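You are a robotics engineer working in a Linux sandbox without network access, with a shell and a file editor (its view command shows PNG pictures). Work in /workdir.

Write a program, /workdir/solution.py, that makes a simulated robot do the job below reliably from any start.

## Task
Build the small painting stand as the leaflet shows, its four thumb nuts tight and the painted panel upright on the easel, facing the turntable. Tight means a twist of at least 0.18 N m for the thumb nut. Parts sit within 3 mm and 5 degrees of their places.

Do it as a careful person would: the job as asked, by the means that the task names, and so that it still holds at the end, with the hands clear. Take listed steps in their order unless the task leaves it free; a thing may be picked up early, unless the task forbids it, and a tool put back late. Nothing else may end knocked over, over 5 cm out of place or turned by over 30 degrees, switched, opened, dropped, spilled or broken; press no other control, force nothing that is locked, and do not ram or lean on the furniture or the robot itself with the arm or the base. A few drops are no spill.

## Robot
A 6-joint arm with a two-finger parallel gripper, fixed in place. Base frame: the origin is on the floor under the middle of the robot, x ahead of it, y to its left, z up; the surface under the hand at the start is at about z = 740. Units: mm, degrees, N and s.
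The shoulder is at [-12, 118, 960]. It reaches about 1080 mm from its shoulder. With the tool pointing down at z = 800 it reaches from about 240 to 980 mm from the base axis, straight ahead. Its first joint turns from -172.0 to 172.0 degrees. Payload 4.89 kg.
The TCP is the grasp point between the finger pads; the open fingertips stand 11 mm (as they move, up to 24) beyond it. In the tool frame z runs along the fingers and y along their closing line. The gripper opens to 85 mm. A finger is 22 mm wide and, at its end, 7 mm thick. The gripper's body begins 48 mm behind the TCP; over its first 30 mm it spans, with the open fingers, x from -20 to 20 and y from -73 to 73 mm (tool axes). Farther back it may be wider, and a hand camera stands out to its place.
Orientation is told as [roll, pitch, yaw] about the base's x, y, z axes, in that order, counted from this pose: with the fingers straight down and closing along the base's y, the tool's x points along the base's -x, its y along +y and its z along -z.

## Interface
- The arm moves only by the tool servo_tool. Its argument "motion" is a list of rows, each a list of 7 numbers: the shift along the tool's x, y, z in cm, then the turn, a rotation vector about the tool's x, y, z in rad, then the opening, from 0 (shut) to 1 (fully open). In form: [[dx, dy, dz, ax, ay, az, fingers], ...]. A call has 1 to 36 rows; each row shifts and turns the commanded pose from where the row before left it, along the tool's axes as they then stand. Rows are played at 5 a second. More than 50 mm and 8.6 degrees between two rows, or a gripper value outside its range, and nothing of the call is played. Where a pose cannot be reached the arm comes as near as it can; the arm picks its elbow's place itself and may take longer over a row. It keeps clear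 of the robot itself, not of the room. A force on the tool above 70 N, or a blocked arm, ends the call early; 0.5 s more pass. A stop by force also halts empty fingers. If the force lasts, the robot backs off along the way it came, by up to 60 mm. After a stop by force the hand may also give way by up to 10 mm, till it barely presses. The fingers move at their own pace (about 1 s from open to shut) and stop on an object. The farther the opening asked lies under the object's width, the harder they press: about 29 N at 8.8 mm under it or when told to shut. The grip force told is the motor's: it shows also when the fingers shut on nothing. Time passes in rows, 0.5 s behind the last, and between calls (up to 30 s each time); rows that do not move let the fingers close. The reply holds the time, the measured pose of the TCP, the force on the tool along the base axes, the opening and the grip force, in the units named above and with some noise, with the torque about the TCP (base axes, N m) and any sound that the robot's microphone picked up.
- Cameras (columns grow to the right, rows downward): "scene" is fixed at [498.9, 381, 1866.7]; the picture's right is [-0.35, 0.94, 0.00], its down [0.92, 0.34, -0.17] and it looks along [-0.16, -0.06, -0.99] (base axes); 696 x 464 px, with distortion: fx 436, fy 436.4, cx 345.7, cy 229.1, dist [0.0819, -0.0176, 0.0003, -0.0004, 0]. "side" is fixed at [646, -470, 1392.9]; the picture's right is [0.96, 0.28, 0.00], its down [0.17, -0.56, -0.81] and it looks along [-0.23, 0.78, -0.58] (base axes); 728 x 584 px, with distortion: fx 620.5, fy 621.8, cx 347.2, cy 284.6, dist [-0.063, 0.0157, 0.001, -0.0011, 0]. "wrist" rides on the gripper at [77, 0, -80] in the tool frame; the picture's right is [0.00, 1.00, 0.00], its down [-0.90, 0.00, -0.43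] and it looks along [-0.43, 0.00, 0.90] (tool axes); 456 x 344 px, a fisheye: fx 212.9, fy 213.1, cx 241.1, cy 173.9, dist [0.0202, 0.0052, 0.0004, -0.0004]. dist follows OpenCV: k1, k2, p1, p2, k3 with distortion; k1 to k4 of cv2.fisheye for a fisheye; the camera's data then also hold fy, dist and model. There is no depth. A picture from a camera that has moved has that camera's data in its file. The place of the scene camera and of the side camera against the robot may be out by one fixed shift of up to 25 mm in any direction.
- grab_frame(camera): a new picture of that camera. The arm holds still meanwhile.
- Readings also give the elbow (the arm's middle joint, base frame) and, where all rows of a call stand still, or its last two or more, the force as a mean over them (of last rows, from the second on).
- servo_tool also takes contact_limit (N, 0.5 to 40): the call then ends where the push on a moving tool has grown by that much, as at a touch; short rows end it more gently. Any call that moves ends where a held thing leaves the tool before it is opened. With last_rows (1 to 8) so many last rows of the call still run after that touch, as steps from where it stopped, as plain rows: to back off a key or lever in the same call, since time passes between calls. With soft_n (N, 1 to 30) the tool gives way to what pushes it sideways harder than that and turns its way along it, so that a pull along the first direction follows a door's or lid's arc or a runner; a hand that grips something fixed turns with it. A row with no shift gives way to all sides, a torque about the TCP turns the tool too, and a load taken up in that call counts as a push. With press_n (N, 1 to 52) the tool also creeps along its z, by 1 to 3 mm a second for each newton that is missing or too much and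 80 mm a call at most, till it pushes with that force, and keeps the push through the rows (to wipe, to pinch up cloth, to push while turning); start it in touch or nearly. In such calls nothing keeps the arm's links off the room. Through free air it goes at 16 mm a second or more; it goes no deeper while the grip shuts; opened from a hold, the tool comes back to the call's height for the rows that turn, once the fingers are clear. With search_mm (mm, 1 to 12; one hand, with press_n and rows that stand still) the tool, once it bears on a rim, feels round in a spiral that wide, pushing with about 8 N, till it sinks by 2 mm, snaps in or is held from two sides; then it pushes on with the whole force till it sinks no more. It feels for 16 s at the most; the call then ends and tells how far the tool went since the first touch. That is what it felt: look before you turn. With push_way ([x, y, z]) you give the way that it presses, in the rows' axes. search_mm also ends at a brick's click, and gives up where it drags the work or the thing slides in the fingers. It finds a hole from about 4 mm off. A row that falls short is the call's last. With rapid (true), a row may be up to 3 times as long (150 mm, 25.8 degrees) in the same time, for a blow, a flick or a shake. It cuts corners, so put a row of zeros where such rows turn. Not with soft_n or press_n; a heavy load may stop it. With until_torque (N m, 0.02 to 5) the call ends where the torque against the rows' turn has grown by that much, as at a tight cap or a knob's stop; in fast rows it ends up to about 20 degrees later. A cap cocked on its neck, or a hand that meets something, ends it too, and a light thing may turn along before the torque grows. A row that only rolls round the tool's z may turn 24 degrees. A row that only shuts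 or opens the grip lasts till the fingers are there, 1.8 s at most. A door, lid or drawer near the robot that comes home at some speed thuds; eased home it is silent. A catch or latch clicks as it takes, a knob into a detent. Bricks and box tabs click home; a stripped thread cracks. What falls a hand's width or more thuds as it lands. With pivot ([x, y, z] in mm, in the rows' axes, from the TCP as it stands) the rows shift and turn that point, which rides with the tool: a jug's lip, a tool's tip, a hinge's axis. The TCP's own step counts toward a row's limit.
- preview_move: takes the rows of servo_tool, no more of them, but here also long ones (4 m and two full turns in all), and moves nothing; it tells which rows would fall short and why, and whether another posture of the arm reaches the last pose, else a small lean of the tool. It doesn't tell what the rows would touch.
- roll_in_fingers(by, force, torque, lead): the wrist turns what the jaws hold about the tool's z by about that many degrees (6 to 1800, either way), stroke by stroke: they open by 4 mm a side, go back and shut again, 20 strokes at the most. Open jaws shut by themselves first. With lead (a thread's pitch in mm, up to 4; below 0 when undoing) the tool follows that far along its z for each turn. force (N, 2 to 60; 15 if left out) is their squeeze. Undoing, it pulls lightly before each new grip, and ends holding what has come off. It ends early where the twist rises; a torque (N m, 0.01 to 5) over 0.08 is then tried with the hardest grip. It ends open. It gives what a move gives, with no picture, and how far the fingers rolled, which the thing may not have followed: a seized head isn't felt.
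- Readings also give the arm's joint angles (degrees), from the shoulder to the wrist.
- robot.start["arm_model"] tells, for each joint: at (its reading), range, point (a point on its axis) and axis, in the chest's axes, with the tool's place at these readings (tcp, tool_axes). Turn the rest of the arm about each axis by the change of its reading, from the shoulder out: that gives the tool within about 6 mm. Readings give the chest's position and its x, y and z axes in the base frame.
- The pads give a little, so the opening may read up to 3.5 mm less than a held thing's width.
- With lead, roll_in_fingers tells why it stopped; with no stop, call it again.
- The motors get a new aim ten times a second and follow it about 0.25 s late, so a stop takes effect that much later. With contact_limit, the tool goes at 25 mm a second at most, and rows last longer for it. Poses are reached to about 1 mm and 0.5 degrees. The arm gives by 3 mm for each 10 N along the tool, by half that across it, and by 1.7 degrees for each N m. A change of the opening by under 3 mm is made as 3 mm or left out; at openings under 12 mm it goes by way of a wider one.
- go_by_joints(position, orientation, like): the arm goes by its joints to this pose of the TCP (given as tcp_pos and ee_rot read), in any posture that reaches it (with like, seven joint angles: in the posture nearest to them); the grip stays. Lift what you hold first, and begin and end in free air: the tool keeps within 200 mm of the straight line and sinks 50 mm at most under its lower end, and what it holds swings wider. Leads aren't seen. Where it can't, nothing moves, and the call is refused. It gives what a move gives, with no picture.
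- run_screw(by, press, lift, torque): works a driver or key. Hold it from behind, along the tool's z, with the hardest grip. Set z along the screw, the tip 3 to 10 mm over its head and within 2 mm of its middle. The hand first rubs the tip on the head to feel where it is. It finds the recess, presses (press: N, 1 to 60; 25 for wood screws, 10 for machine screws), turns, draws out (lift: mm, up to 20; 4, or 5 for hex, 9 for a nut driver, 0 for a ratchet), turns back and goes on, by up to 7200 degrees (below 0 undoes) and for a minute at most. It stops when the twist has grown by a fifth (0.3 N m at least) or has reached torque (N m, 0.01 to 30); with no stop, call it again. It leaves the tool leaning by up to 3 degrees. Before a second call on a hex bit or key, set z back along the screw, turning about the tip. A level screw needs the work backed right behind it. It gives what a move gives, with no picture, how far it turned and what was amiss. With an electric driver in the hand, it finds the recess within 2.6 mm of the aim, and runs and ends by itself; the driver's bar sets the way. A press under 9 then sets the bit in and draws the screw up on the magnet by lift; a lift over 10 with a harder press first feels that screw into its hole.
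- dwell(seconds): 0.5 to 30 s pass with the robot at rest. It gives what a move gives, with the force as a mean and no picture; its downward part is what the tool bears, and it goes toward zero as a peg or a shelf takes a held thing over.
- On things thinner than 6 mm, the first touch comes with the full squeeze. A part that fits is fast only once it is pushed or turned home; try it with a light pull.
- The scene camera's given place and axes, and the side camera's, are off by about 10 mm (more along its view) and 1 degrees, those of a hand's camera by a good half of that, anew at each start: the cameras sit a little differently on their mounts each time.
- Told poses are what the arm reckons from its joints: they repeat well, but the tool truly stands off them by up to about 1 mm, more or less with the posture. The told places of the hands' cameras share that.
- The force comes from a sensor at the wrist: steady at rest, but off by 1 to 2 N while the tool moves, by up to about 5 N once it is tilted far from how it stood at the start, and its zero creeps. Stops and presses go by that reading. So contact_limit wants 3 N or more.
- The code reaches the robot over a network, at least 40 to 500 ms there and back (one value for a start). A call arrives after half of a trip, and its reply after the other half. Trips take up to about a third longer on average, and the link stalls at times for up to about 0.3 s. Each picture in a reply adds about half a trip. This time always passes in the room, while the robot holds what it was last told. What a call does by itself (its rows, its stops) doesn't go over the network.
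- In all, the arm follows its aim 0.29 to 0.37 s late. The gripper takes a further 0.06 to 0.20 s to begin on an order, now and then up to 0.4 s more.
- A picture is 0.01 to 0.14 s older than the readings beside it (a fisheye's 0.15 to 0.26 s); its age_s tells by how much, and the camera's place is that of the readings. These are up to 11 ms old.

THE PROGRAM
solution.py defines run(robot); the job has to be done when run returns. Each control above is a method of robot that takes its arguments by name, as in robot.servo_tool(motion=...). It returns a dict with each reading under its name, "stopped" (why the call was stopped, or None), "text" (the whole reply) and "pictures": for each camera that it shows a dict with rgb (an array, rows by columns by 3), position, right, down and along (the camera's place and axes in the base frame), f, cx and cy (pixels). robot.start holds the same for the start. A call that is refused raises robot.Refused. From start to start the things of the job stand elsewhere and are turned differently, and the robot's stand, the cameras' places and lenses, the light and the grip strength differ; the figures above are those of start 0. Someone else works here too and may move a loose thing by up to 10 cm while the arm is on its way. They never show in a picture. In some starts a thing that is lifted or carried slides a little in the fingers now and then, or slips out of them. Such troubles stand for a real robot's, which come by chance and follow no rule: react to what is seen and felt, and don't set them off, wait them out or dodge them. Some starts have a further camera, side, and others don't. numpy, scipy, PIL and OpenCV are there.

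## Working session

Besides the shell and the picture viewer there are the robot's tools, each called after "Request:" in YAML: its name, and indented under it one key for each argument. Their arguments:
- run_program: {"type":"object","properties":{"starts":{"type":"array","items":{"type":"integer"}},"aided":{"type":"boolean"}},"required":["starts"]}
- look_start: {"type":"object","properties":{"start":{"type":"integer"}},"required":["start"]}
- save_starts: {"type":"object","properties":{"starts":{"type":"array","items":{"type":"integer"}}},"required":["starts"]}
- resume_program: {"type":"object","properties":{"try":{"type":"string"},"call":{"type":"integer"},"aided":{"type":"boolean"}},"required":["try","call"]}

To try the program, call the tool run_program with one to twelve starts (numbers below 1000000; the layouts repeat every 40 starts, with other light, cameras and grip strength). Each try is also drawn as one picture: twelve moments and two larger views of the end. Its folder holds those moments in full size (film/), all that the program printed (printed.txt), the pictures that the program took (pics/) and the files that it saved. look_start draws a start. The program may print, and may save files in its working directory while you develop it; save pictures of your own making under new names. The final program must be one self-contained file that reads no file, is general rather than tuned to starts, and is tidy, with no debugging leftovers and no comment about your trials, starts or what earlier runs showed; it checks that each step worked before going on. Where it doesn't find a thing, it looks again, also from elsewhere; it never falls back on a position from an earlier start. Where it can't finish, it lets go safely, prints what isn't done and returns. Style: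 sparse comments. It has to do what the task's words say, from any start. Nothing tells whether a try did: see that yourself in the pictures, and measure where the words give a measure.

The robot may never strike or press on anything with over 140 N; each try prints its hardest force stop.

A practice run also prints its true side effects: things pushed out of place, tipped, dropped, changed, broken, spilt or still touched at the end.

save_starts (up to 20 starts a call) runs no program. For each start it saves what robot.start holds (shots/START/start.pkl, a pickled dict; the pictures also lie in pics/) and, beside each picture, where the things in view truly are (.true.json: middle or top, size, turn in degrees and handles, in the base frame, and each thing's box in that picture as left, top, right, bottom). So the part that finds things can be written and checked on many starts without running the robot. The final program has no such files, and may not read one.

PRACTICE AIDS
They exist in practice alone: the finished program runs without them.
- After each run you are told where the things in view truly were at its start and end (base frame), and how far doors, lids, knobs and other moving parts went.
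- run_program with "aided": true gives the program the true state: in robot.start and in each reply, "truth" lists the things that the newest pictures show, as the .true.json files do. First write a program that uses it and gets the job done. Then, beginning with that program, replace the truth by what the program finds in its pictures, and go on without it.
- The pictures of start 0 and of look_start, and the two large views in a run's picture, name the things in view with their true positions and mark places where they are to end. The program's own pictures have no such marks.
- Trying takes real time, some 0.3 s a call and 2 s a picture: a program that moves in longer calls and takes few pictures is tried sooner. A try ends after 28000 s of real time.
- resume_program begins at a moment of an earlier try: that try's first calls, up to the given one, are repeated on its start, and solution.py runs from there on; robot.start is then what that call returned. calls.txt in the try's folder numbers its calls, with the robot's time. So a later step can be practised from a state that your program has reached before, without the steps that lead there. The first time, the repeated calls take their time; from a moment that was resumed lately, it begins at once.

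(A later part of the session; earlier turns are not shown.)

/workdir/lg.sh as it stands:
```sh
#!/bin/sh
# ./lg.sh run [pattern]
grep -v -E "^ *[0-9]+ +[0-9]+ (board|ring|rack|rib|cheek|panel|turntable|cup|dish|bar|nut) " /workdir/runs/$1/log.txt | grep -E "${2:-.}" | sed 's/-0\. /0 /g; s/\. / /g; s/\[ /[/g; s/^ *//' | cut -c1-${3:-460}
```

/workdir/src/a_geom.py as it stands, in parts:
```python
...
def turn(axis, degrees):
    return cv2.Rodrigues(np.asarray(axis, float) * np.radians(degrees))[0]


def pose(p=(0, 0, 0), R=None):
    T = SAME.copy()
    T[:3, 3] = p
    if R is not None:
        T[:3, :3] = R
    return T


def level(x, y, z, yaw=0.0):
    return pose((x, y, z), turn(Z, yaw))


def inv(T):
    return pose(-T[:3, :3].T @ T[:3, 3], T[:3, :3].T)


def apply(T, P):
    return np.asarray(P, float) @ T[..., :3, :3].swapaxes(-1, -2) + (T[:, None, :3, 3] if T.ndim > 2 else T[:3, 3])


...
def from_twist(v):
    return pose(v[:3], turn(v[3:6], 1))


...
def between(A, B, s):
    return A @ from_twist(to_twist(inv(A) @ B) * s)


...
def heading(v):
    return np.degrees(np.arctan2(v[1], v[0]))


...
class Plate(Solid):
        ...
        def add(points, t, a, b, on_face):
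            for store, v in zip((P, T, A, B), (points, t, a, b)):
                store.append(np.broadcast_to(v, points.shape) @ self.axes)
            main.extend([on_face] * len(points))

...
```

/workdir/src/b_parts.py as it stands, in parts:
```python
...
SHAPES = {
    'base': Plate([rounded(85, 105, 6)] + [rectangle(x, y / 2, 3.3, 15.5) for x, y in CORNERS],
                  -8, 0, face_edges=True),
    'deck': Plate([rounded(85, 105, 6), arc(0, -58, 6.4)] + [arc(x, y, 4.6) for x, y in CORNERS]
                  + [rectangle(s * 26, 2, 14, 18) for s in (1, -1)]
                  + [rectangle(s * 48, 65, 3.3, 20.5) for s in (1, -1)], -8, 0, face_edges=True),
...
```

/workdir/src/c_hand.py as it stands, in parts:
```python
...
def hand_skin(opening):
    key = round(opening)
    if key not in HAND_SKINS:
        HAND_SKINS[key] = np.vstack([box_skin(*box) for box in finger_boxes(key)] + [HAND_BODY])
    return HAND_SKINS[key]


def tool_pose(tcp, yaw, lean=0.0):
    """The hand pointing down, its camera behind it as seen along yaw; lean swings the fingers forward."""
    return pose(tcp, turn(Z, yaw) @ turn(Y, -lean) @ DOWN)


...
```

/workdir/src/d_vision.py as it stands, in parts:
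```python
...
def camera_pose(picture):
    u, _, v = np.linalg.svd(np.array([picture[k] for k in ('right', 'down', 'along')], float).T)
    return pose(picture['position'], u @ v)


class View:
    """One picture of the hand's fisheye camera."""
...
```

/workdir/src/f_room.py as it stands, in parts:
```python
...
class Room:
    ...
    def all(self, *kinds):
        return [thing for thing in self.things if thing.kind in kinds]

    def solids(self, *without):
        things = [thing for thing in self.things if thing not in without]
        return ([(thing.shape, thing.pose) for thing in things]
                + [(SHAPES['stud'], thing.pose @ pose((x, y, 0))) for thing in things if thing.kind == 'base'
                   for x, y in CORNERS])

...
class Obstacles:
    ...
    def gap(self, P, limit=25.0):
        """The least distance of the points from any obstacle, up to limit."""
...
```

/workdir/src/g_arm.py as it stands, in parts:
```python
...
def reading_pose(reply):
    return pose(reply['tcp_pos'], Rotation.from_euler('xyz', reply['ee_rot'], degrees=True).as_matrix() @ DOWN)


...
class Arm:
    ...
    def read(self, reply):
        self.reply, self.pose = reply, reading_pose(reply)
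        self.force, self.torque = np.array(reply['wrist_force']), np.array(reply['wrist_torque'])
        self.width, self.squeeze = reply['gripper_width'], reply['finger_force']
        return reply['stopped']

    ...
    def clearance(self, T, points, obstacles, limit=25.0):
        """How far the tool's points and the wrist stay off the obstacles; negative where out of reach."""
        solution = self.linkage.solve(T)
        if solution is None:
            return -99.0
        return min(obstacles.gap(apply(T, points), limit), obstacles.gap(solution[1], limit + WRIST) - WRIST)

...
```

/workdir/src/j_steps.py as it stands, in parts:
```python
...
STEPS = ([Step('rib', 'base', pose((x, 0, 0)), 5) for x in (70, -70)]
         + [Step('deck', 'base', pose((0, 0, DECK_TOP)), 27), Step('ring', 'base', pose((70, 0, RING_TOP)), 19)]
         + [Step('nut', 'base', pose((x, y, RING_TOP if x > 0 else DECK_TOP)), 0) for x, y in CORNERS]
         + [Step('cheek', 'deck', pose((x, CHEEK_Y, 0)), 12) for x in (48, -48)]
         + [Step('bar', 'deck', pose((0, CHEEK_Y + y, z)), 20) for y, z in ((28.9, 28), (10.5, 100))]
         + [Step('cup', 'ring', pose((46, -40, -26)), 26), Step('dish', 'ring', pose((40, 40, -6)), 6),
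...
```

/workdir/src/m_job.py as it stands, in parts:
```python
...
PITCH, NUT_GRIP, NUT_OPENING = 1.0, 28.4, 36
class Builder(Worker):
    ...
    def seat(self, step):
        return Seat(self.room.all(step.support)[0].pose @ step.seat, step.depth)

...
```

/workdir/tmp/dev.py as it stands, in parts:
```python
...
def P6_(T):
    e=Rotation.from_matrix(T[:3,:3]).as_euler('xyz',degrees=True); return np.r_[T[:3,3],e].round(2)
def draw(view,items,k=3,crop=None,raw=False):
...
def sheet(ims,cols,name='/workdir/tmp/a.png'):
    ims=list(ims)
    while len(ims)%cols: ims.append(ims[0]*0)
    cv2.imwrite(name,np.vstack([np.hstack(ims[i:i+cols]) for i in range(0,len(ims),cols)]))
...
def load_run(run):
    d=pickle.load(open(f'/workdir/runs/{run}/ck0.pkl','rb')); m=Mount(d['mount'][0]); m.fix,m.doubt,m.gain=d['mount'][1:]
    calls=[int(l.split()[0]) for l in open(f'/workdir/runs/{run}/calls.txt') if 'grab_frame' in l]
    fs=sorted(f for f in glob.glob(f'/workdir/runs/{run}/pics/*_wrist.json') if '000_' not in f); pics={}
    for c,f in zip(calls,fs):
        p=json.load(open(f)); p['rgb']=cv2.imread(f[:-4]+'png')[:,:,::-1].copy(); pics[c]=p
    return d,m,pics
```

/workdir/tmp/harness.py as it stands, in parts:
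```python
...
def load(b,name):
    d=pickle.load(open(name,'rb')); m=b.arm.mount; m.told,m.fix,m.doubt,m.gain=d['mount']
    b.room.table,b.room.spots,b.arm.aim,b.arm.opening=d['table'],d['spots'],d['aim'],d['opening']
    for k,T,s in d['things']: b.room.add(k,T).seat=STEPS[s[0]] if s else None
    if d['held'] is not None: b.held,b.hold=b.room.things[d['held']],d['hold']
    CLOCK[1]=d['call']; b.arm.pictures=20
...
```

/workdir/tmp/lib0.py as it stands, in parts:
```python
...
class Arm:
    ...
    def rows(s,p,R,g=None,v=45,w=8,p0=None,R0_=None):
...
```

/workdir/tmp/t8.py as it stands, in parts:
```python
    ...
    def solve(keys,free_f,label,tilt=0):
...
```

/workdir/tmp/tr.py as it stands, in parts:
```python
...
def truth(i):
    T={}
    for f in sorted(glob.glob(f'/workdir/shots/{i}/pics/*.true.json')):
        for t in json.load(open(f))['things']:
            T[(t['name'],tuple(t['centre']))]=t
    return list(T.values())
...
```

```bash
cd /workdir && ./lg.sh 020_start21 "told" 200 | head -60; ./lg.sh 020_start21 "inspect|TROUBLE|pick|hold|stand|check|down|search|entry" 330; cat runs/020_start21/pics/005_wrist.json; head -30 runs/020_start21/calls.txt | cut -c1-200
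```

```text
3     5 told [-2.3 0.2 0.2 0 -0.1 0 ]
5     8 told [-0.4 0.1 -0.1 0 0 0 ]
7    10 told [-0.3 -0.2 -0.5 -0.1 0 0 ]
9    12 told [-0.3 -0.6 0.2 0 0 0 ]
11    14 told [-0.4 -0.6 -0.5 0 0 0 ]
13    16 told [-0.3 -0.7 -0.5 0.1 0 -0.1]
15    18 told [0.2 -0.9 -0.4 0 -0.1 0 ]
17    20 told [0.1 -0.9 -0.4 0 0 -0.1]
19    25 told [-0.2 0.4 0.5 0 0 0 ]
21    31 told [1.2 1.1 -0.4 0 0.1 0 ]
23    36 told [2.4 0 0.3 0 0 0.1]
25    40 told [1.8 -1.4 0 0.1 0.1 0 ]
27    45 told [0.7 -1.5 -1 0.1 0 0 ]
29    78 told [0.9 -1.2 -0.8 0.1 0.1 0 ]
31    82 told [2.1 0.3 0.1 0.1 0 0 ]
34    92 told [0.7 1.4 0.8 0 0.1 0 ]
43   105 told [2 0.2 -0.1 0.1 0 0 ]
49   119 told [1.9 0.4 0.2 0 0.1 0.1]
54   127 told [1.7 0 0 0.1 0 0 ]
56   132 told [0.2 1.2 1.3 -0.1 0 0 ]
59   136 told [0.5 1.1 0.7 -0.1 0.1 0 ]
68   149 told [1.4 0 -0.1 0 0.1 0 ]
74   164 told [1.5 0.2 -0.3 0.1 0 0 ]
79   171 told [1.5 0 -0.1 0 0 0 ]
81   175 told [0 1 0.8 0 -0.1 0 ]
84   180 told [0.5 0.9 0.5 -0.1 0.1 0 ]
93   194 told [-1.5 -0.3 -0.5 0 -0.1 0 ]
99   208 told [-1.7 -0.6 -0.5 0 -0.1 -0.1]
104   218 told [-1.7 -0.3 -0.2 -0.1 -0.1 0 ]
106   226 told [-0.1 -1 -1.2 0.1 -0.1 -0.1]
109   235 told [0.3 1 0.3 -0.1 0.1 0 ]
118   251 told [-1.1 -0.8 -0.1 -0.1 -0.1 0 ]
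123   260 told [-1.2 -0.8 -0.3 0 -0.1 0 ]
128   267 told [-1.4 -0.2 -0.4 0 0 -0.1]
130   271 told [0.1 -1.3 -0.8 0.1 0 0 ]
132   276 told [-1.4 0.1 0 0 0 -0.1]
31    82 inspect rib <[514.3 262.3 757.6 0 0 -43.7] d[-0.4 0.4 0.2 0 0 0 ] e0.84 c0.75 s0.79 n244>
34    92 pick <[514.1 263.7 757.5 0 0.1 136.1] d[-0.2 1.4 -0.1 0 0 -0.2] e0.97 c0.89 s0.93 n117> 0.22 [0 0 34.2 180 0 90 ]
43   105 hold <[530.8 578.9 770.2 -1 -0.2 68.9] d[1.5 -0.1 0.1 0 -1.1 0 ] e0.96 c0.01 s0.48 n69>
43   105 stand base <[507.2 510.4 751.3 0 0 69.3] d[0.5 -0.1 0.3 0 0 0.1] e0.94 c0.77 s0.85 n249>
44   107 entry 8.79 [0.8 0.6 8.8 0.2 0.2 0.1] [0 -0.3 -0.2]
45   109 down True 4.79 [1.3 0.4 4.8 0 0.1 0.1] [-0.6 0.7 1 ] [-0.1 -0.1 0 ]
46   116 search the tool went since the first touch: [-1.1, -3.5, -5.5] stopped in row 10: it sank and bears again, or is held from two sides; the commanded pose is now the measured one -1.21 [-2.1 -0.4 -1.2 -0.6 -0.1 -0.2] [0.2 -0.5 0.2]
49   119 check <[531.5 575.7 751.1 0.1 0.7 69.1] d[-0.3 -0.1 -0.3 -0.6 0.4 -0.3] e1.00 c0.16 s0.58 n140> [-2.1 -0.4 -1.2 -0.6 -0.1 -0.2]
49   119 stand base <[507 510.7 751.2 0 -0.1 69.3] d[-0.1 0.3 -0.1 0 0 -0.1] e0.92 c0.71 s0.81 n287>
56   132 inspect rib <[541.9 236.2 758.8 0 0 -44 ] d[-0.1 0.1 0 0 0 0.1] e0.91 c0.84 s0.88 n248>
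59   136 pick <[541.9 236.3 758.6 0 0.1 135.8] d[0 0.2 -0.2 0 -0.1 -0.1] e0.94 c0.93 s0.93 n95> 2.68 [0 30 34.2 180 0 90 ]
68   149 hold <[481.3 447 770.8 -0.2 -0.1 69 ] d[1.1 0.3 0.6 0.2 -0.2 0.3] e0.86 c0.01 s0.44 n44>
68   149 stand base <[506.9 510.3 751.6 0 -0.1 69.2] d[-0.1 -0.4 0.4 0 0 -0.1] e0.90 c0.62 s0.76 n142>
69   151 entry 8.88 [0.5 0 9 -0.2 0 -0.1] [0.1 -0.1 -0.2]
70   153 down True 4.18 [-0.1 -0.1 4.3 -0.2 0 -0.1] [-0.5 -0.4 0.7] [0.1 -0.1 0 ]
71   162 search the tool went since the first touch: [0.0, -0.8, -4.9] stopped in row 10: it sank and bears again, or is held from two sides; the commanded pose is now the measured one -0.32 [-1.6 -0.3 -0.3 0 1.3 -0.2] [0 0.1 1.1]
74   164 check <[482.2 444.1 751.1 0 1.2 69 ] d[0.3 -0.5 -0.4 -1.2 0.4 -0.2] e0.86 c0.28 s0.57 n85> [-1.6 -0.3 -0.3 0 1.3 -0.2]
74   164 stand base <[506.6 510.3 751.6 0 -0.1 69.2] d[-0.3 -0.1 -0.1 0 0 0 ] e0.85 c0.60 s0.73 n209>
81   175 inspect deck <[296.2 632.6 762.3 0 0 -45.1] d[0 0 0 0 0 -0.] e0.98 c0.76 s0.87 n1122>
84   180 pick <[296.2 633.2 762.3 0 0.1 -45 ] d[0 0.6 0.1 0.1 0 0.1] e0.98 c0.91 s0.94 n359> 0.35 [0 2 11.9 180 0 -90 ]
93   194 hold <[508.4 510.4 827.5 -0.2 -0.2 69 ] d[0.8 0.7 0.1 0.2 0.1 -0.1] e0.91 c0.72 s0.82 n268>
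93   194 stand base <[505.6 510 751.6 0 -0.1 69.4] d[-1 -0.2 0 0 0 0.2] e1.00 c-0.08 s0.46 n10>
94   196 entry 30.55 [0.2 0.2 30.6 -0.2 -0.1 -0.1] [-0.7 -0.1 -3.4]
95   198 down True 26.14 [0.4 0.4 26.1 -0.1 -0.4 -0.1] [-0.3 0.1 -2.4] [0.1 -0.1 0 ]
96   206 search the tool went since the first touch: [-1.6, -2.1, -25.9] stopped in row 10: it sank and bears again, or is held from two sides; the commanded pose is now the measured one -0.45 [-2.4 1.1 -0.5 0.3 0.9 -0.1] [-0.4 -0.3 -2.7]
99   208 check <[506 509.9 785.1 0.1 0 69.1] d[-0.6 -0.3 -0.4 0 0 -0.1] e0.95 c0.89 s0.92 n346> [-2.4 1.1 -0.5 0.3 0.9 -0.1]
99   208 stand deck <[506 509.9 785.1 0.1 -0.1 69.1] d[-0.6 -0.3 -0.5 0 0 -0.1] e0.95 c0.89 s0.92 n346>
106   226 inspect ring <[759.4 219.1 760.5 0 0 -42.6] d[0.1 0 0.1 0 0 0.1] e0.96 c0.88 s0.92 n706>
109   235 pick <[759.2 219.7 760.3 0 0 -42.6] d[-0.3 0.6 -0.2 0 0 -0.1] e0.96 c0.84 s0.90 n310> 2.59 [-0.5 0 18.4 180 0 -90 ]
118   251 hold <[532.7 575.3 824.7 0.3 -0.4 68.9] d[0.8 0.5 0 0.1 -0.2 0 ] e0.79 c0.43 s0.61 n179>
118   251 stand deck <[505.9 509.6 784.3 0 0 69.1] d[-0.1 -0.4 -0.8 -0.1 0 0.1] e0.93 c0.83 s0.88 n290>
119   253 entry 22.68 [-0.7 0.2 22.7 0.3 -0.3 -0.2] [-0.4 0.1 -0.2]
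120   257 down True 0.98 [-0.5 0.2 1 0.1 0.1 0 ] [-1 0.1 1.1] [0 -0.1 0 ]
123   260 check <[531.8 575.8 791.2 -0.1 -0.1 69.2] d[0.9 0.8 0.8 0 -0.1 0 ] e0.77 c0.50 s0.63 n295> [-0.5 0.2 1 0.1 0.1 0 ]
123   260 stand deck <[506 509.8 784.7 0 0.1 69.1] d[0.1 0.2 0.4 -0.1 0 -0.1] e0.83 c0.77 s0.80 n393>
130   271 inspect nut <[92.9 624 752.4 0 0 0.3] d[-0.1 -0.1 0 0 0 0 ] e0.91 c0.52 s0.52 n208>
132   276 inspect nut <[92.9 624 752.7 0 0 0.3] d[-0.2 -0.1 0.1 0 0 0 ] e0.92 c0.48 s0.50 n210>
132   276 TROUBLE it is not to be found
1 1.9 s go_by_joints
2 5.4 s servo_tool
3 5.5 s grab_frame
4 7.5 s servo_tool
5 7.7 s grab_frame
6 9.6 s servo_tool
7 9.7 s grab_frame
8 11.7 s servo_tool
9 11.8 s grab_frame
10 13.7 s servo_tool
11 13.8 s grab_frame
12 15.8 s servo_tool
13 15.9 s grab_frame
14 17.9 s servo_tool
15 18.0 s grab_frame
16 20.0 s servo_tool
17 20.1 s grab_frame
18 25.4 s servo_tool
19 25.5 s grab_frame
20 31.2 s servo_tool
21 31.3 s grab_frame
22 36.1 s servo_tool
23 36.2 s grab_frame
24 40.3 s servo_tool
25 40.4 s grab_frame
26 44.9 s servo_tool
27 44.9 s grab_frame
28 77.6 s servo_tool
29 77.7 s grab_frame
30 82.5 s servo_toolcat: runs/020_start21/pics/005_wrist.json: No such file or directory
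```

```bash
cd /workdir && ls; ls runs | tr '\n' ' '; ls start0 start0/pics; cat start0/pics/000_wrist.json
```

```text
__pycache__
build.sh
go.sh
lg.sh
pics
runs
shots
solution.py
src
start0
tmp
003_start0 004_start0 005_start0 006_start0 007_start0 008_start0 009_start0 010_start0 010_start15 010_start27 011_start0 011_start15 012_start0 013_start0 014_start1 014_start15 014_start21 014_start22 014_start27 014_start3 014_start33 014_start35 014_start6 014_start8 015_start1 015_start15 015_start21 015_start22 015_start3 015_start35 015_start6 015_start8 016_start1 016_start15 016_start21 017_start21 018_start1 018_start21 019_start15 019_start21 020_start15 020_start21 start0:
pics

start0/pics:
000_scene.json
000_scene.png
000_side.json
000_side.png
000_wrist.json
000_wrist.png
{"position": [299.9, 352.2, 1124.0], "right": [0.0022, 1.0, 0.0024], "down": [0.9018, -0.003, 0.432], "along": [0.432, 0.0013, -0.9019], "f": 212.9, "cx": 241.1, "cy": 173.9, "fy": 213.1, "dist": [0.0202, 0.0052, 0.0004, -0.0004], "model": "fisheye", "age_s": 0.22}
```

```bash
cd /workdir && cat > tmp/t6.py <<'EOF'
exec(open('/workdir/tmp/dev.py').read())
import re
for run in ('020_start21','020_start15'):
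    d,m,pics=load_run(run)
    i=int(run.split('start')[1])
    s=pickle.load(open(f'/workdir/shots/{i}/start.pkl','rb'))
    p0=json.load(open(f'/workdir/runs/{run}/pics/000_wrist.json')) if os.path.exists(f'/workdir/runs/{run}/pics/000_wrist.json') else s['pictures']['wrist']
    M=inv(reading_pose(s))@camera_pose(p0); print(run,P6_(M))
    k=0; rows=[]
    for l in open(f'/workdir/runs/{run}/log.txt'):
        if ' told ' in l:
            c=int(l.split()[0]); v=np.array([float(x) for x in l.split('[')[1].split(']')[0].split()]); k+=1
            C=camera_pose(pics[c]); N=M@from_twist(v); A=C@inv(N); M=between(M,N,1/k)
            rows.append((c,A,C,N))
    for c,A,C,N in rows:
        print(c,P6_(A).round(0),'w',(C[:3,3]-apply(A,(77,0,-80))).round(1))
    J=np.vstack([np.c_[A[:3,:3],np.eye(3)] for c,A,C,N in rows]); y=np.concatenate([C[:3,3]-A[:3,3] for c,A,C,N in rows])
    x=np.linalg.lstsq(J,y,rcond=None)[0]; print('fit',x,'res',(J@x-y).reshape(-1,3).std(0))
EOF
python3 tmp/t6.py; ls runs/020_start21
```

```text
020_start21 [ 76.2    1.5  -80.2  -25.5    0.08  90.05]
3 [ 639.   39. 1070.  180.    0.  -86.] w [0.7 1.1 0.1]
5 [ 614.  180. 1070. -180.    0.  -74.] w [0.8 1.4 0.2]
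7 [ 559.  313. 1070.  180.    0.  -61.] w [0.8 1.2 0.5]
9 [ 475.  429. 1070. -180.   -0.  -48.] w [ 0.7  1.3 -0.1]
11 [ 368.  524. 1070.  180.    0.  -35.] w [0.8 1.3 0.4]
13 [ 243.  593. 1070.  180.   -0.  -23.] w [0.7 1.4 0.4]
15 [ 105.  632. 1070.  180.    0.   -9.] w [0.6 1.  0.2]
17 [ -38.  640. 1070.  180.    0.    3.] w [0.5 1.2 0.2]
19 [ 628.  231. 1001.  180.   29.  -65.] w [1.  1.3 0.4]
21 [ 516.  518.  931.  180.  -20. -116.] w [0.7 1.3 0.6]
23 [ 280.  525.  992. -180.   24.  174.] w [0.6 1.2 0.2]
25 [511. 499. 936. 180. -15. 114.] w [ 0.4  1.2 -0.1]
27 [ 573.  587.  967. -180.   10.   55.] w [0.8 1.3 0.2]
29 [525. 283. 888. 180.   3.  60.] w [0.8 1.  0.4]
31 [ 466.  289.  878. -180.   16.  150.] w [1.  1.1 0.4]
34 [ 514.  263.  851. -180.   -0. -134.] w [1.1 1.4 0.1]
43 [532. 576. 804. 180.   0. 159.] w [0.9 1.3 0.4]
49 [533. 573. 843. 180.  -0. 159.] w [1.2 1.2 0.2]
54 [520. 248. 889. 180.   2. 150.] w [0.9 1.1 0.3]
56 [ 515.  189.  879. -180.   16. -120.] w [1.  1.7 0.2]
59 [ 521.  215.  853. -180.   -0. -134.] w [0.9 1.4 0.1]
68 [453. 456. 806. 180.   0. 159.] w [0.8 1.  0.3]
74 [ 455.  456.  846. -179.   -0.  159.] w [0.9 1.2 0.6]
79 [ 251.  659.  930. -180.    3.  150.] w [1.  1.1 0.3]
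81 [ 250.  552.  913.  180.   17. -120.] w [0.8 1.4 0.4]
84 [ 298.  634.  834. -180.    0. -135.] w [0.7 1.4 0.2]
93 [505. 511. 839. 180.  -0. -21.] w [0.5 1.3 0.5]
99 [503. 511. 857. 179.   0. -21.] w [0.9 1.5 0.4]
104 [ 819.  176.  911. -180.    2.  -30.] w [0.8 1.6 0.3]
106 [823. 267. 896. 180.  16.  60.] w [0.4 1.1 0.6]
109 [ 759.  219.  838.  180.   -0. -133.] w [0.8 1.2 0.4]
118 [ 531.  574.  843. -180.   -0.  -21.] w [0.8 1.  0. ]
123 [530. 575. 870. 180.  -0. -21.] w [0.9 1.1 0.2]
128 [  91.  626.  828. -180.    3.  -30.] w [0.8 1.4 0.5]
130 [101. 637. 826. 180.  17.  60.] w [0.5 1.1 0.1]
132 [ 105.  617.  828. -180.   17.  -30.] w [0.6 1.5 0.4]
fit [ 76.89  -0.04 -79.81   0.78   1.23   0.47] res [0.16 0.14 0.18]
020_start15 [ 75.94  -1.09 -80.07 -25.39  -0.05  90.02]
3 [ 386.  510. 1097. -180.    0.  -37.] w [ 1.1 -1.   0.4]
5 [ 491.  411. 1097.  180.   -0.  -50.] w [ 1.3 -0.8  0.4]
7 [ 570.  291. 1098. -180.    0.  -63.] w [ 0.9 -1.1  0.2]
9 [ 621.  158. 1098. -180.   -0.  -76.] w [ 0.6 -1.1  0.3]
11 [ 640.   16. 1098.  180.   -0.  -89.] w [ 1.3 -0.9  0.3]
13 [ 628. -127. 1097.  180.   -0. -101.] w [ 1.3 -1.1  0.3]
15 [ 583. -264. 1097. -180.   -0. -114.] w [ 1.7 -1.3  0.2]
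17 [ 511. -387. 1098. -180.    0. -127.] w [ 1.2 -1.1  0.1]
19 [ 503. -242. 1001. -180.   30. -106.] w [ 1.1 -1.  -0. ]
21 [425. 205. 992. 180.  24. 134.] w [ 1.3 -1.2  0.5]
23 [688.  64. 966. 180.  10.  14.] w [ 1.  -1.2  0.4]
25 [ 432. -108.  878. -180.   16.   30.] w [ 0.9 -1.5  0.3]
27 [360. -89. 878. 180.  16. 120.] w [ 1.  -1.2  0.4]
30 [ 386. -134.  850.  180.    0. -180.] w [ 1.2 -1.   0.5]
39 [528.  18. 803. 180.  -0. 107.] w [ 1.2 -1.1  0.3]
45 [ 528.   20.  842. -180.    1.  106.] w [ 0.9 -1.3  0.4]
50 [ 373. -152.  890. -180.    3.  120.] w [ 1.2 -1.5  0.4]
52 [ 432. -148.  880.  180.   16.   30.] w [ 1.  -1.   0.3]
55 [ 341. -174.  851.  180.   -0.    0.] w [ 1.1 -1.1  0.2]
64 [675.  17. 804. 180.  -0. 107.] w [ 0.7 -1.4  0.5]
70 [673.  19. 843. 180.   0. 107.] w [ 1.  -1.4  0.4]
75 [469. 341. 930. 180.   2. 120.] w [ 0.9 -0.8  0.6]
77 [ 415.  250.  912. -180.   16. -150.] w [ 1.  -1.2  0.5]
80 [ 497.  297.  832.  180.   -0. -178.] w [ 1.3 -1.4  0.4]
89 [595.  37. 838. 180.  -0. 107.] w [ 0.8 -1.1  0.2]
94 [ 595.   37.  856. -180.   -0.  107.] w [ 1.  -1.6  0.5]
99 [ 481. -309.  912.  180.    2.  120.] w [ 1.4 -1.   0.3]
101 [ 435. -386.  897.  180.   17. -150.] w [ 1.3 -1.3  0.3]
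104 [ 502. -314.  837.  180.    0. -176.] w [ 1.3 -1.3  0.2]
113 [529.  18. 842. 180.  -0. 107.] w [ 1.1 -1.4  0.2]
119 [527.  20. 867. 180.  -0. 107.] w [ 1.2 -1.3  0.2]
124 [ 357.  167.  818. -180.    2.  120.] w [ 1.1 -1.1  0.4]
126 [368. 176. 817. 180.  16.  30.] w [ 1.1 -1.4  0.4]
129 [ 356.  170.  829. -180.    0. -150.] w [ 1.1 -1.3  0.6]
138 [553. -68. 846. 180.   0. 167.] w [ 1.3 -1.1  0.4]
fit [ 76.9   -0.06 -80.05   1.09  -1.16   0.28] res [0.19 0.18 0.13]
calls.txt
ck0.pkl
ck1.pkl
ck2.pkl
ck3.pkl
ck4.pkl
film
film.png
log.txt
pics
printed.txt
solution.py
```

```bash
cd /workdir && ./lg.sh 020_start15 "inspect|TROUBLE|pick|hold|stand|check|down|search|entry" 300 | tail -12; cat > tmp/t7.py <<'EOF'
exec(open('/workdir/tmp/dev.py').read())
for i in range(40):
    s=pickle.load(open(f'/workdir/shots/{i}/start.pkl','rb')); A=reading_pose(s); C=camera_pose(s['pictures']['wrist'])
    print(i,(C[:3,3]-apply(A,(77,0,-80))).round(1),P6_(inv(A)@C)[3:],end=' | ')
class R: pass
r=R(); r.start=pickle.load(open('/workdir/shots/15/start.pkl','rb'))
b=Builder(r)
d=pickle.load(open('/workdir/runs/020_start15/ck4.pkl','rb')); b.room.table=d['table']
for k,T,s in d['things']: b.room.add(k,T).seat=STEPS[s[0]] if s else None
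print()
for t in b.room.things: print(t.kind,P6_(t.pose).round(0))
for k in range(4,8):
    P=b.seat(STEPS[k]).pose
    T = tool_pose(apply(P, (0, 0, NUT_GRIP)), heading(P[:3, 3]))
    lj=b.arm.linkage.solve(T)[0][5]
    around = Obstacles(b.room.solids(*b.room.all('base', 'deck', 'ring', 'nut', 'rib')))
    print(k,lj,[round(b.arm.clearance(T @ pose(R=turn(Z, q - lj)), hand_skin(NUT_OPENING), around)) for q in range(-160,161,20)])
EOF
python3 tmp/t7.py
```

```text
113   224 stand deck <[595.1 38.6 783.6 -0.2 0 -163.3] d[0 0.2 -0.2 0 0 0 ] e0.99 c0.83 s0.91 n254>
114   226 entry 23.19 [-0.8 -0.4 23.2 -0.1 0.1 -0.1] [-0.1 0.3 -1.2]
115   227 down True 19.29 [-0.4 -0.3 19.3 -0.1 0.1 -0.1] [0 -0.1 0.2] [0 0 -0.]
116   231 search the tool went since the first touch: [-1.5, 0.1, -18.9] stopped in row 10: it sank and bears again, or is held from two sides; the commanded pose is now the measured one 0.38 [0.8 -1.1 0.4 0 0.4 0.4] [0 0.5 0.6]
119   234 check <[527.8 18.4 789.6 -0.3 -0.1 -163 ] d[-0.3 -0.2 0.1 0.1 0.1 0.3] e0.94 c0.57 s0.75 n299> [0.8 -1.1 0.4 0 0.4 0.4]
119   234 stand deck <[594.8 38.6 783.9 -0.2 0 -163.3] d[-0.3 0.1 0.3 0 0 0.1] e0.91 c0.78 s0.85 n365>
126   245 inspect nut <[355.5 169.6 740.2 0 0 0.1] d[0 0.1 0 0 0 0 ] e0.98 c0.52 s0.75 n210>
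129   254 pick <[355.9 170 739.6 0 0 120.1] d[0.4 0.4 -0.5 0 0 0 ] e0.98 c0.50 s0.74 n107> 0.40 [0 0 28.3 180 0 90 ]
138   267 hold <[555 -69.7 816.6 -1 -0.3 77 ] d[-1.3 -0.4 0.8 0 -1 0 ] e0.92 c0.54 s0.73 n46>
138   267 stand deck <[595.7 39.5 784 -0.3 0 -163.2] d[0.9 0.9 0.1 0.1 0.1 0 ] e0.96 c0.87 s0.91 n248>
140   271 down True [0.1 0.3 -0.4 -0.1 0.2 0 ] [0 0.6 0 ]
142   273 TROUBLE there is no room to turn it
0 [-1.2 -0.6  0.3] [-25.6    0.04  90.02] | 1 [0.8 1.1 0.1] [-25.57   0.04  90.08] | 2 [1.  1.  0.4] [-25.52   0.03  90.04] | 3 [-1.   0.5  0.1] [-25.49  -0.02  89.89] | 4 [1.1 0.8 0.1] [-25.46   0.05  90.  ] | 5 [ 1.3 -0.3  0.1] [-25.46  -0.09  89.98] | 6 [ 0.4 -1.3  0.3] [-25.52  -0.07  89.91] | 7 [1.1 0.4 0.3] [-25.45   0.01  90.01] | 8 [ 0.3 -0.9  0.2] [-25.51  -0.06  89.99] | 9 [1.  0.5 0.5] [-25.48  -0.    89.93] | 10 [ 1.5 -0.9  0.6] [-25.49   0.05  89.99] | 11 [-0.7 -0.9  0.2] [-25.46  -0.06  89.98] | 12 [-0.9  0.8  0.3] [-25.4   -0.04  90.02] | 13 [-0.1 -1.   0.2] [-25.53  -0.03  90.06] | 14 [-1.5 -0.8  0.1] [-25.49  -0.    89.94] | 15 [ 1.1 -1.1  0.1] [-25.39  -0.05  90.02] | 16 [-1.5 -0.6  0.4] [-25.47   0.02  89.98] | 17 [-0.8  1.3  0.2] [-25.47  -0.    89.99] | 18 [-0.9  0.1  0. ] [-25.59  -0.07  89.88] | 19 [ 0.  -1.5  0. ] [-25.57  -0.03  90.04] | 20 [-1.6 -0.1  0.2] [-25.48   0.09  89.92] | 21 [0.8 1.5 0.2] [-25.5    0.08  90.05] | 22 [0.7 0.7 0.2] [-25.5    0.05  89.97] | 23 [ 0.8 -0.8  0.5] [-25.59  -0.06  89.95] | 24 [-1.   0.4  0.3] [-25.45  -0.01  89.92] | 25 [-0.4  1.1 -0. ] [-25.57  -0.04  90.05] | 26 [-0.9  0.9  0.5] [-25.49   0.01  89.96] | 27 [-1.3 -0.4  0.2] [-25.43   0.07  90.  ] | 28 [-1.  -1.   0.1] [-25.4    0.03  89.91] | 29 [ 1.1 -1.2  0.3] [-25.38  -0.02  90.02] | 30 [ 1.1 -0.8  0.3] [-25.48   0.02  89.99] | 31 [-1.1 -0.1  0.3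] [-25.49   0.05  89.93] | 32 [ 1.2 -0.7  0.4] [-25.43  -0.03  90.04] | 33 [ 0.6 -1.1 -0.2] [-25.55   0.06  90.08] | 34 [0.5 1.4 0.3] [-25.43   0.03  89.94] | 35 [-0.4  0.8  0.4] [-25.41   0.01  90.01] | 36 [-0.9  0.7  0.2] [-25.45   0.03  89.97] | 37 [ 0.8 -1.   0.5] [-25.47   0.    90.04] | 38 [0.4 1.5 0.3] [-25.43   0.05  90.06] | 39 [-0.3  1.   0. ] [-25.42  -0.06  89.95] | 
base [ 595.   39.  750.   -0.    0. -163.]
deck [ 595.   39.  784.   -0.    0. -163.]
board [471. 457. 739.  -0.  -0.  86.]
ring [ 528.   18.  790.   -0.    0. -163.]
rack [ 458. -193.  759.   -0.   -0.  -90.]
rib [ 528.   19.  750.   -0.    0. -163.]
rib [ 662.   59.  750.   -0.    0. -163.]
cheek [ 390. -213.  758.   -1.   -0.  -90.]
cheek [ 391. -253.  758.   -0.   -0.  -90.]
panel [ 589. -192.  746.    2.    0.  -90.]
leaflet [767.  97. 738. -29.  -0. -91.]
wall [991.   3. 739.   0.   0. -90.]
turntable [457. 458. 743.  -2.  -0.  -0.]
cup [625. 448. 750.  -0.   0.   0.]
dish [700. 276. 763. 178.   2.  -0.]
bar [ 658. -276.  740.   -0.    0.  102.]
bar [ 380.  -72.  740.    1.   -0. -149.]
nut [356. 169. 741.  -1.   0.   0.]
nut [643. 357. 739.  -2.  -0.  -0.]
nut [333. 415. 752.  90.   0.  27.]
nut [293. 477. 751.  89.  -0. -87.]
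4 -16.456177786180543 [2, -2, -2, 21, 14, 1, 2, 12, 19, 2, 7, 4, 15, 14, 1, 2, 12]
5 -15.636692797157272 [25, 25, 25, 25, 25, 25, 25, 25, 25, 25, 25, 25, 25, 25, 25, 25, 25]
6 -12.545476377770518 [25, 25, 25, 25, 25, 25, 25, 25, 25, 25, 25, 25, 25, 25, 25, 25, 25]
7 -11.7665421718584 [25, 25, 25, 25, 25, 25, 25, 25, 25, 25, 25, 25, 25, 25, 25, 25, 25]
```

```bash
cd /workdir && cat tmp/tr.py; cat tmp/t5.py; python3 -c "
import json;d=json.load(open('shots/15/pics/000_scene.true.json'))
for t in (d if isinstance(d,list) else d['things']): print(t)" | cut -c1-260
```

```text
import json,glob
def truth(i):
    T={}
    for f in sorted(glob.glob(f'/workdir/shots/{i}/pics/*.true.json')):
        for t in json.load(open(f))['things']:
            T[(t['name'],tuple(t['centre']))]=t
    return list(T.values())
if __name__=='__main__':
  for i in range(40):
    T=truth(i)
    o=[]
    for n in ['steel base plate','deck plate','ring arm','truss rib','easel cheek','cross bar','painted panel']:
        for t in T:
            if t['name']==n: o.append(f"{n.split()[-1][:4]}{tuple(int(x) for x in t['centre'])}{int(t['yaw'])}"+(f"t{t['tilt']}" if t['tilt'] else ''))
    print(i,len(T),' '.join(o).replace(', ',','))
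  print(set((t['name'],tuple(t['size'])) for i in range(40) for t in truth(i)))
exec(open('/workdir/tmp/dev.py').read())
import time
class R: pass
for i in map(int,sys.argv[1:]):
    s=pickle.load(open(f'/workdir/shots/{i}/start.pkl','rb')); r=R(); r.start=s
    items,table,fix=pickle.load(open(f'/workdir/tmp/room{i}.pkl','rb'))
    arm=Arm(r); room=Room(table); room.spots=pickle.load(open(f'/workdir/tmp/spots{i}.pkl','rb'))
    for k,T in items: room.add(k,T)
    out=[]
    for st in STEPS:
        t=time.time()
        seat=Seat(room.all(st.support)[0].pose@st.seat,st.depth)
        ob=lambda th:-Obstacles(room.solids(th,*room.all('rack','board'))).gap(th.middle[None]+(0,0,60),90)
        th=min([th for th in room.all(st.kind) if th.seat is None],key=ob); txt=st.kind
        if th.kind=='bar' and abs(th.pose[2,3]-748)<6 and th.pose[2,2]>.9: th.pose[2,3]=table+11
        if th.kind=='bar' and abs(th.pose[2,2])<.2: th.pose=resting('bar',aligning(th.pose[:3,1]*np.sign(th.pose[2,1]),Z)@th.pose[:3,:3],*th.middle[:2],table)
        for n in range(4):
            q=plan_move(arm,room,th,seat)
            if not q: txt+=' STUCK'; break
            direct=q.seat is seat
            txt+=f' [c{q.cost:.1f} l{angle((q.pick@q.grip.pose)[:3,2],-Z):.0f}/{angle((q.place@q.grip.pose)[:3,2],-Z):.0f} o{q.pick_opening:.0f}]'
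            th.pose=q.place
            if direct: break
        th.pose=seat.pose; th.seat=st
        out.append(txt+f' {time.time()-t:.0f}s')
    print(i,'; '.join(out))
{'name': 'steel base plate', 'centre': [595.0, 41.0, 772.0], 'size': [170.0, 210.0, 64.0], 'yaw': -163.0, 'tilt': 0, 'foot_top_z': [740.0, 804.0], 'box': [306, 107, 393, 191]}
{'name': 'truss rib', 'centre': [385.0, -133.0, 768.0], 'size': [6.0, 144.0, 31.0], 'yaw': -90.0, 'tilt': 0, 'foot_top_z': [753.0, 784.0], 'box': [419, 162, 446, 208]}
{'name': 'truss rib', 'centre': [386.0, -173.0, 768.0], 'size': [6.0, 144.0, 31.0], 'yaw': -90.0, 'tilt': 0, 'foot_top_z': [753.0, 784.0], 'box': [432, 157, 458, 203]}
{'name': 'deck plate', 'centre': [496.0, 298.0, 758.0], 'size': [170.0, 210.0, 8.0], 'yaw': -88.0, 'tilt': 0, 'foot_top_z': [754.0, 762.0], 'box': [243, 168, 325, 254]}
{'name': 'ring arm', 'centre': [504.0, -346.0, 757.0], 'size': [94.0, 204.0, 6.0], 'yaw': -86.0, 'tilt': 0, 'foot_top_z': [754.0, 760.0], 'box': [446, 100, 491, 161]}
{'name': 'easel cheek', 'centre': [392.0, -213.0, 812.0], 'size': [6.0, 80.0, 132.0], 'yaw': -90.0, 'tilt': 0, 'foot_top_z': [746.0, 878.0], 'box': [447, 152, 469, 186]}
{'name': 'easel cheek', 'centre': [392.0, -253.0, 812.0], 'size': [6.0, 80.0, 132.0], 'yaw': -90.0, 'tilt': 0, 'foot_top_z': [746.0, 878.0], 'box': [464, 146, 482, 181]}
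{'name': 'cross bar', 'centre': [380.0, -71.0, 751.0], 'size': [124.0, 6.0, 22.0], 'yaw': 31.0, 'tilt': 0, 'foot_top_z': [740.0, 762.0], 'box': [395, 184, 432, 210]}
{'name': 'cross bar', 'centre': [658.0, -276.0, 751.0], 'size': [124.0, 6.0, 22.0], 'yaw': 102.0, 'tilt': 0, 'foot_top_z': [740.0, 762.0], 'box': [427, 80, 450, 96]}
{'name': 'small turntable', 'centre': [457.0, 461.0, 754.0], 'size': [54.0, 54.0, 20.0], 'yaw': -94.0, 'tilt': 0, 'foot_top_z': [744.0, 764.0], 'box': [226, 235, 247, 254]}
{'name': 'rinse cup', 'centre': [626.0, 450.0, 778.0], 'size': [50.0, 50.0, 52.0], 'yaw': -97.0, 'tilt': 0, 'foot_top_z': [752.0, 804.0], 'box': [205, 178, 227, 198]}
{'name': 'palette dish', 'centre': [699.0, 277.0, 749.0], 'size': [52.0, 52.0, 19.0], 'yaw': -120.0, 'tilt': 0, 'foot_top_z': [740.0, 759.0], 'box': [256, 140, 274, 157]}
{'name': 'painted panel', 'centre': [586.0, -192.0, 834.0], 'size': [127.0, 4.0, 178.0], 'yaw': -90.0, 'tilt': 3, 'foot_top_z': [745.0, 923.0], 'box': [400, 84, 455, 130]}
{'name': 'thumb nut', 'centre': [356.0, 171.0, 748.0], 'size': [26.0, 26.0, 16.0], 'yaw': -139.0, 'tilt': 0, 'foot_top_z': [740.0, 756.0], 'box': [339, 232, 347, 241]}
{'name': 'thumb nut', 'centre': [644.0, 359.0, 748.0], 'size': [26.0, 26.0, 16.0], 'yaw': 105.0, 'tilt': 0, 'foot_top_z': [740.0, 756.0], 'box': [242, 170, 252, 180]}
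{'name': 'thumb nut', 'centre': [286.0, 479.0, 753.0], 'size': [26.0, 26.0, 16.0], 'yaw': 93.0, 'tilt': 90, 'foot_top_z': [734.0, 771.0], 'box': [248, 298, 259, 307]}
```

```bash
cd /workdir && cat > tmp/t8.py <<'EOF'
exec(open('/workdir/tmp/dev.py').read())
sys.path.insert(0,'/workdir/tmp'); from tr import truth
for i in range(40):
    T=truth(i); g=lambda n:[t for t in T if t['name']==n]
    b=g('steel base plate')[0]; B=level(*b['centre'][:2],751,b['yaw'])
    sol=[]
    for t in g('painted panel'): sol.append((SHAPES['panel'],level(*t['centre'][:2],745,t['yaw'])))
    for t in g('easel cheek'): sol.append((SHAPES['cheek'],level(*t['centre'][:2],758,t['yaw'])))
    ob=Obstacles(sol); out=[]
    for k in range(4,8):
        P=B@STEPS[k].seat
        c=[ob.gap(apply(tool_pose(apply(P,(0,0,NUT_GRIP)),y),hand_skin(NUT_OPENING))) for y in range(0,360,5)]
        if min(c)<15:
            def w(m):
                runs=[len(list(r)) for ok,r in itertools.groupby(c+c,lambda v:v>m) if ok]
                return min(360,5*(max(runs,default=1)-1))
            out.append((k,round(min(c)),w(4),w(8),w(14)))
    print(i,len(g('painted panel')),out)
EOF
python3 tmp/t8.py
```

```text
0 1 []
1 1 []
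2 1 [(5, -2, 35, 25, 15)]
3 1 [(4, -2, 315, 305, 35)]
4 1 [(4, -2, 305, 135, 30)]
5 1 []
6 1 [(5, -2, 40, 30, 20)]
7 1 []
8 1 [(6, 0, 325, 320, 315)]
9 1 [(5, -2, 320, 310, 305)]
10 1 []
11 1 []
12 1 [(5, -2, 40, 35, 25)]
13 1 []
14 1 [(6, -2, 315, 305, 30)]
15 1 [(4, -2, 135, 35, 25)]
16 1 [(7, 8, 360, 325, 315)]
17 1 []
18 1 []
19 1 []
20 1 [(5, 1, 325, 320, 315)]
21 1 [(7, -2, 310, 310, 300)]
22 1 []
23 1 [(5, 4, 350, 325, 315)]
24 1 []
25 1 []
26 1 [(4, 13, 360, 360, 325)]
27 1 [(7, -2, 320, 315, 305)]
28 1 []
29 1 []
30 1 [(7, -2, 325, 320, 310)]
31 1 []
32 1 []
33 1 [(7, -2, 325, 315, 310)]
34 1 []
35 1 [(5, -2, 310, 135, 30)]
36 1 []
37 1 [(4, 12, 360, 360, 325)]
38 1 []
39 1 []
```

```bash
cd /workdir && cat > tmp/t9.py <<'EOF'
exec(open('/workdir/tmp/dev.py').read())
d,m,pics=load_run('020_start21')
items=[(k,T) for k,T,s in d['things'] if k!='wall']
for k,T in items: print(k,P6_(T).round(0))
sheet([draw(View(pics[c],m,85),items,2) for c in (13,15,128,130)],2)
EOF
python3 tmp/t9.py
```

```text
base [507. 510. 751.  -0.  -0.  69.]
deck [296. 632. 762.   0.   0. -45.]
board [157. 723. 740.  -0.   0. -49.]
ring [760. 219. 759.   0.  -0. -43.]
rack [607. 274. 757.   0.  -0. -44.]
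rib [512. 261. 757.   0.  -0. -44.]
rib [542. 235. 757.   0.   2. -44.]
cheek [576. 212. 758.   0.  -0. -44.]
cheek [605. 184. 757.   0.  -0. -44.]
panel [695. 365. 742.   0.  -0. -44.]
leaflet [1100.  112.  740.  -30.    1.  -44.]
leaflet [581. 665. 741. -30.  -1. -40.]
turntable [142. 709. 743.  -2.  -2.   0.]
cup [275. 873. 739.  -1.  -0.   0.]
dish [362. 840. 739.   0.   2.   1.]
bar [665. 334. 751.   3.   0. -44.]
bar [711. 398. 763.  88.  -1. -45.]
nut [ 61. 565. 739.  -1.  -2.   0.]
nut [ 93. 625. 751.   0.  -2.   0.]
nut [ 42. 643. 751.   0.  -3.   0.]
nut [188. 779. 759.  81.   0. -25.]
```

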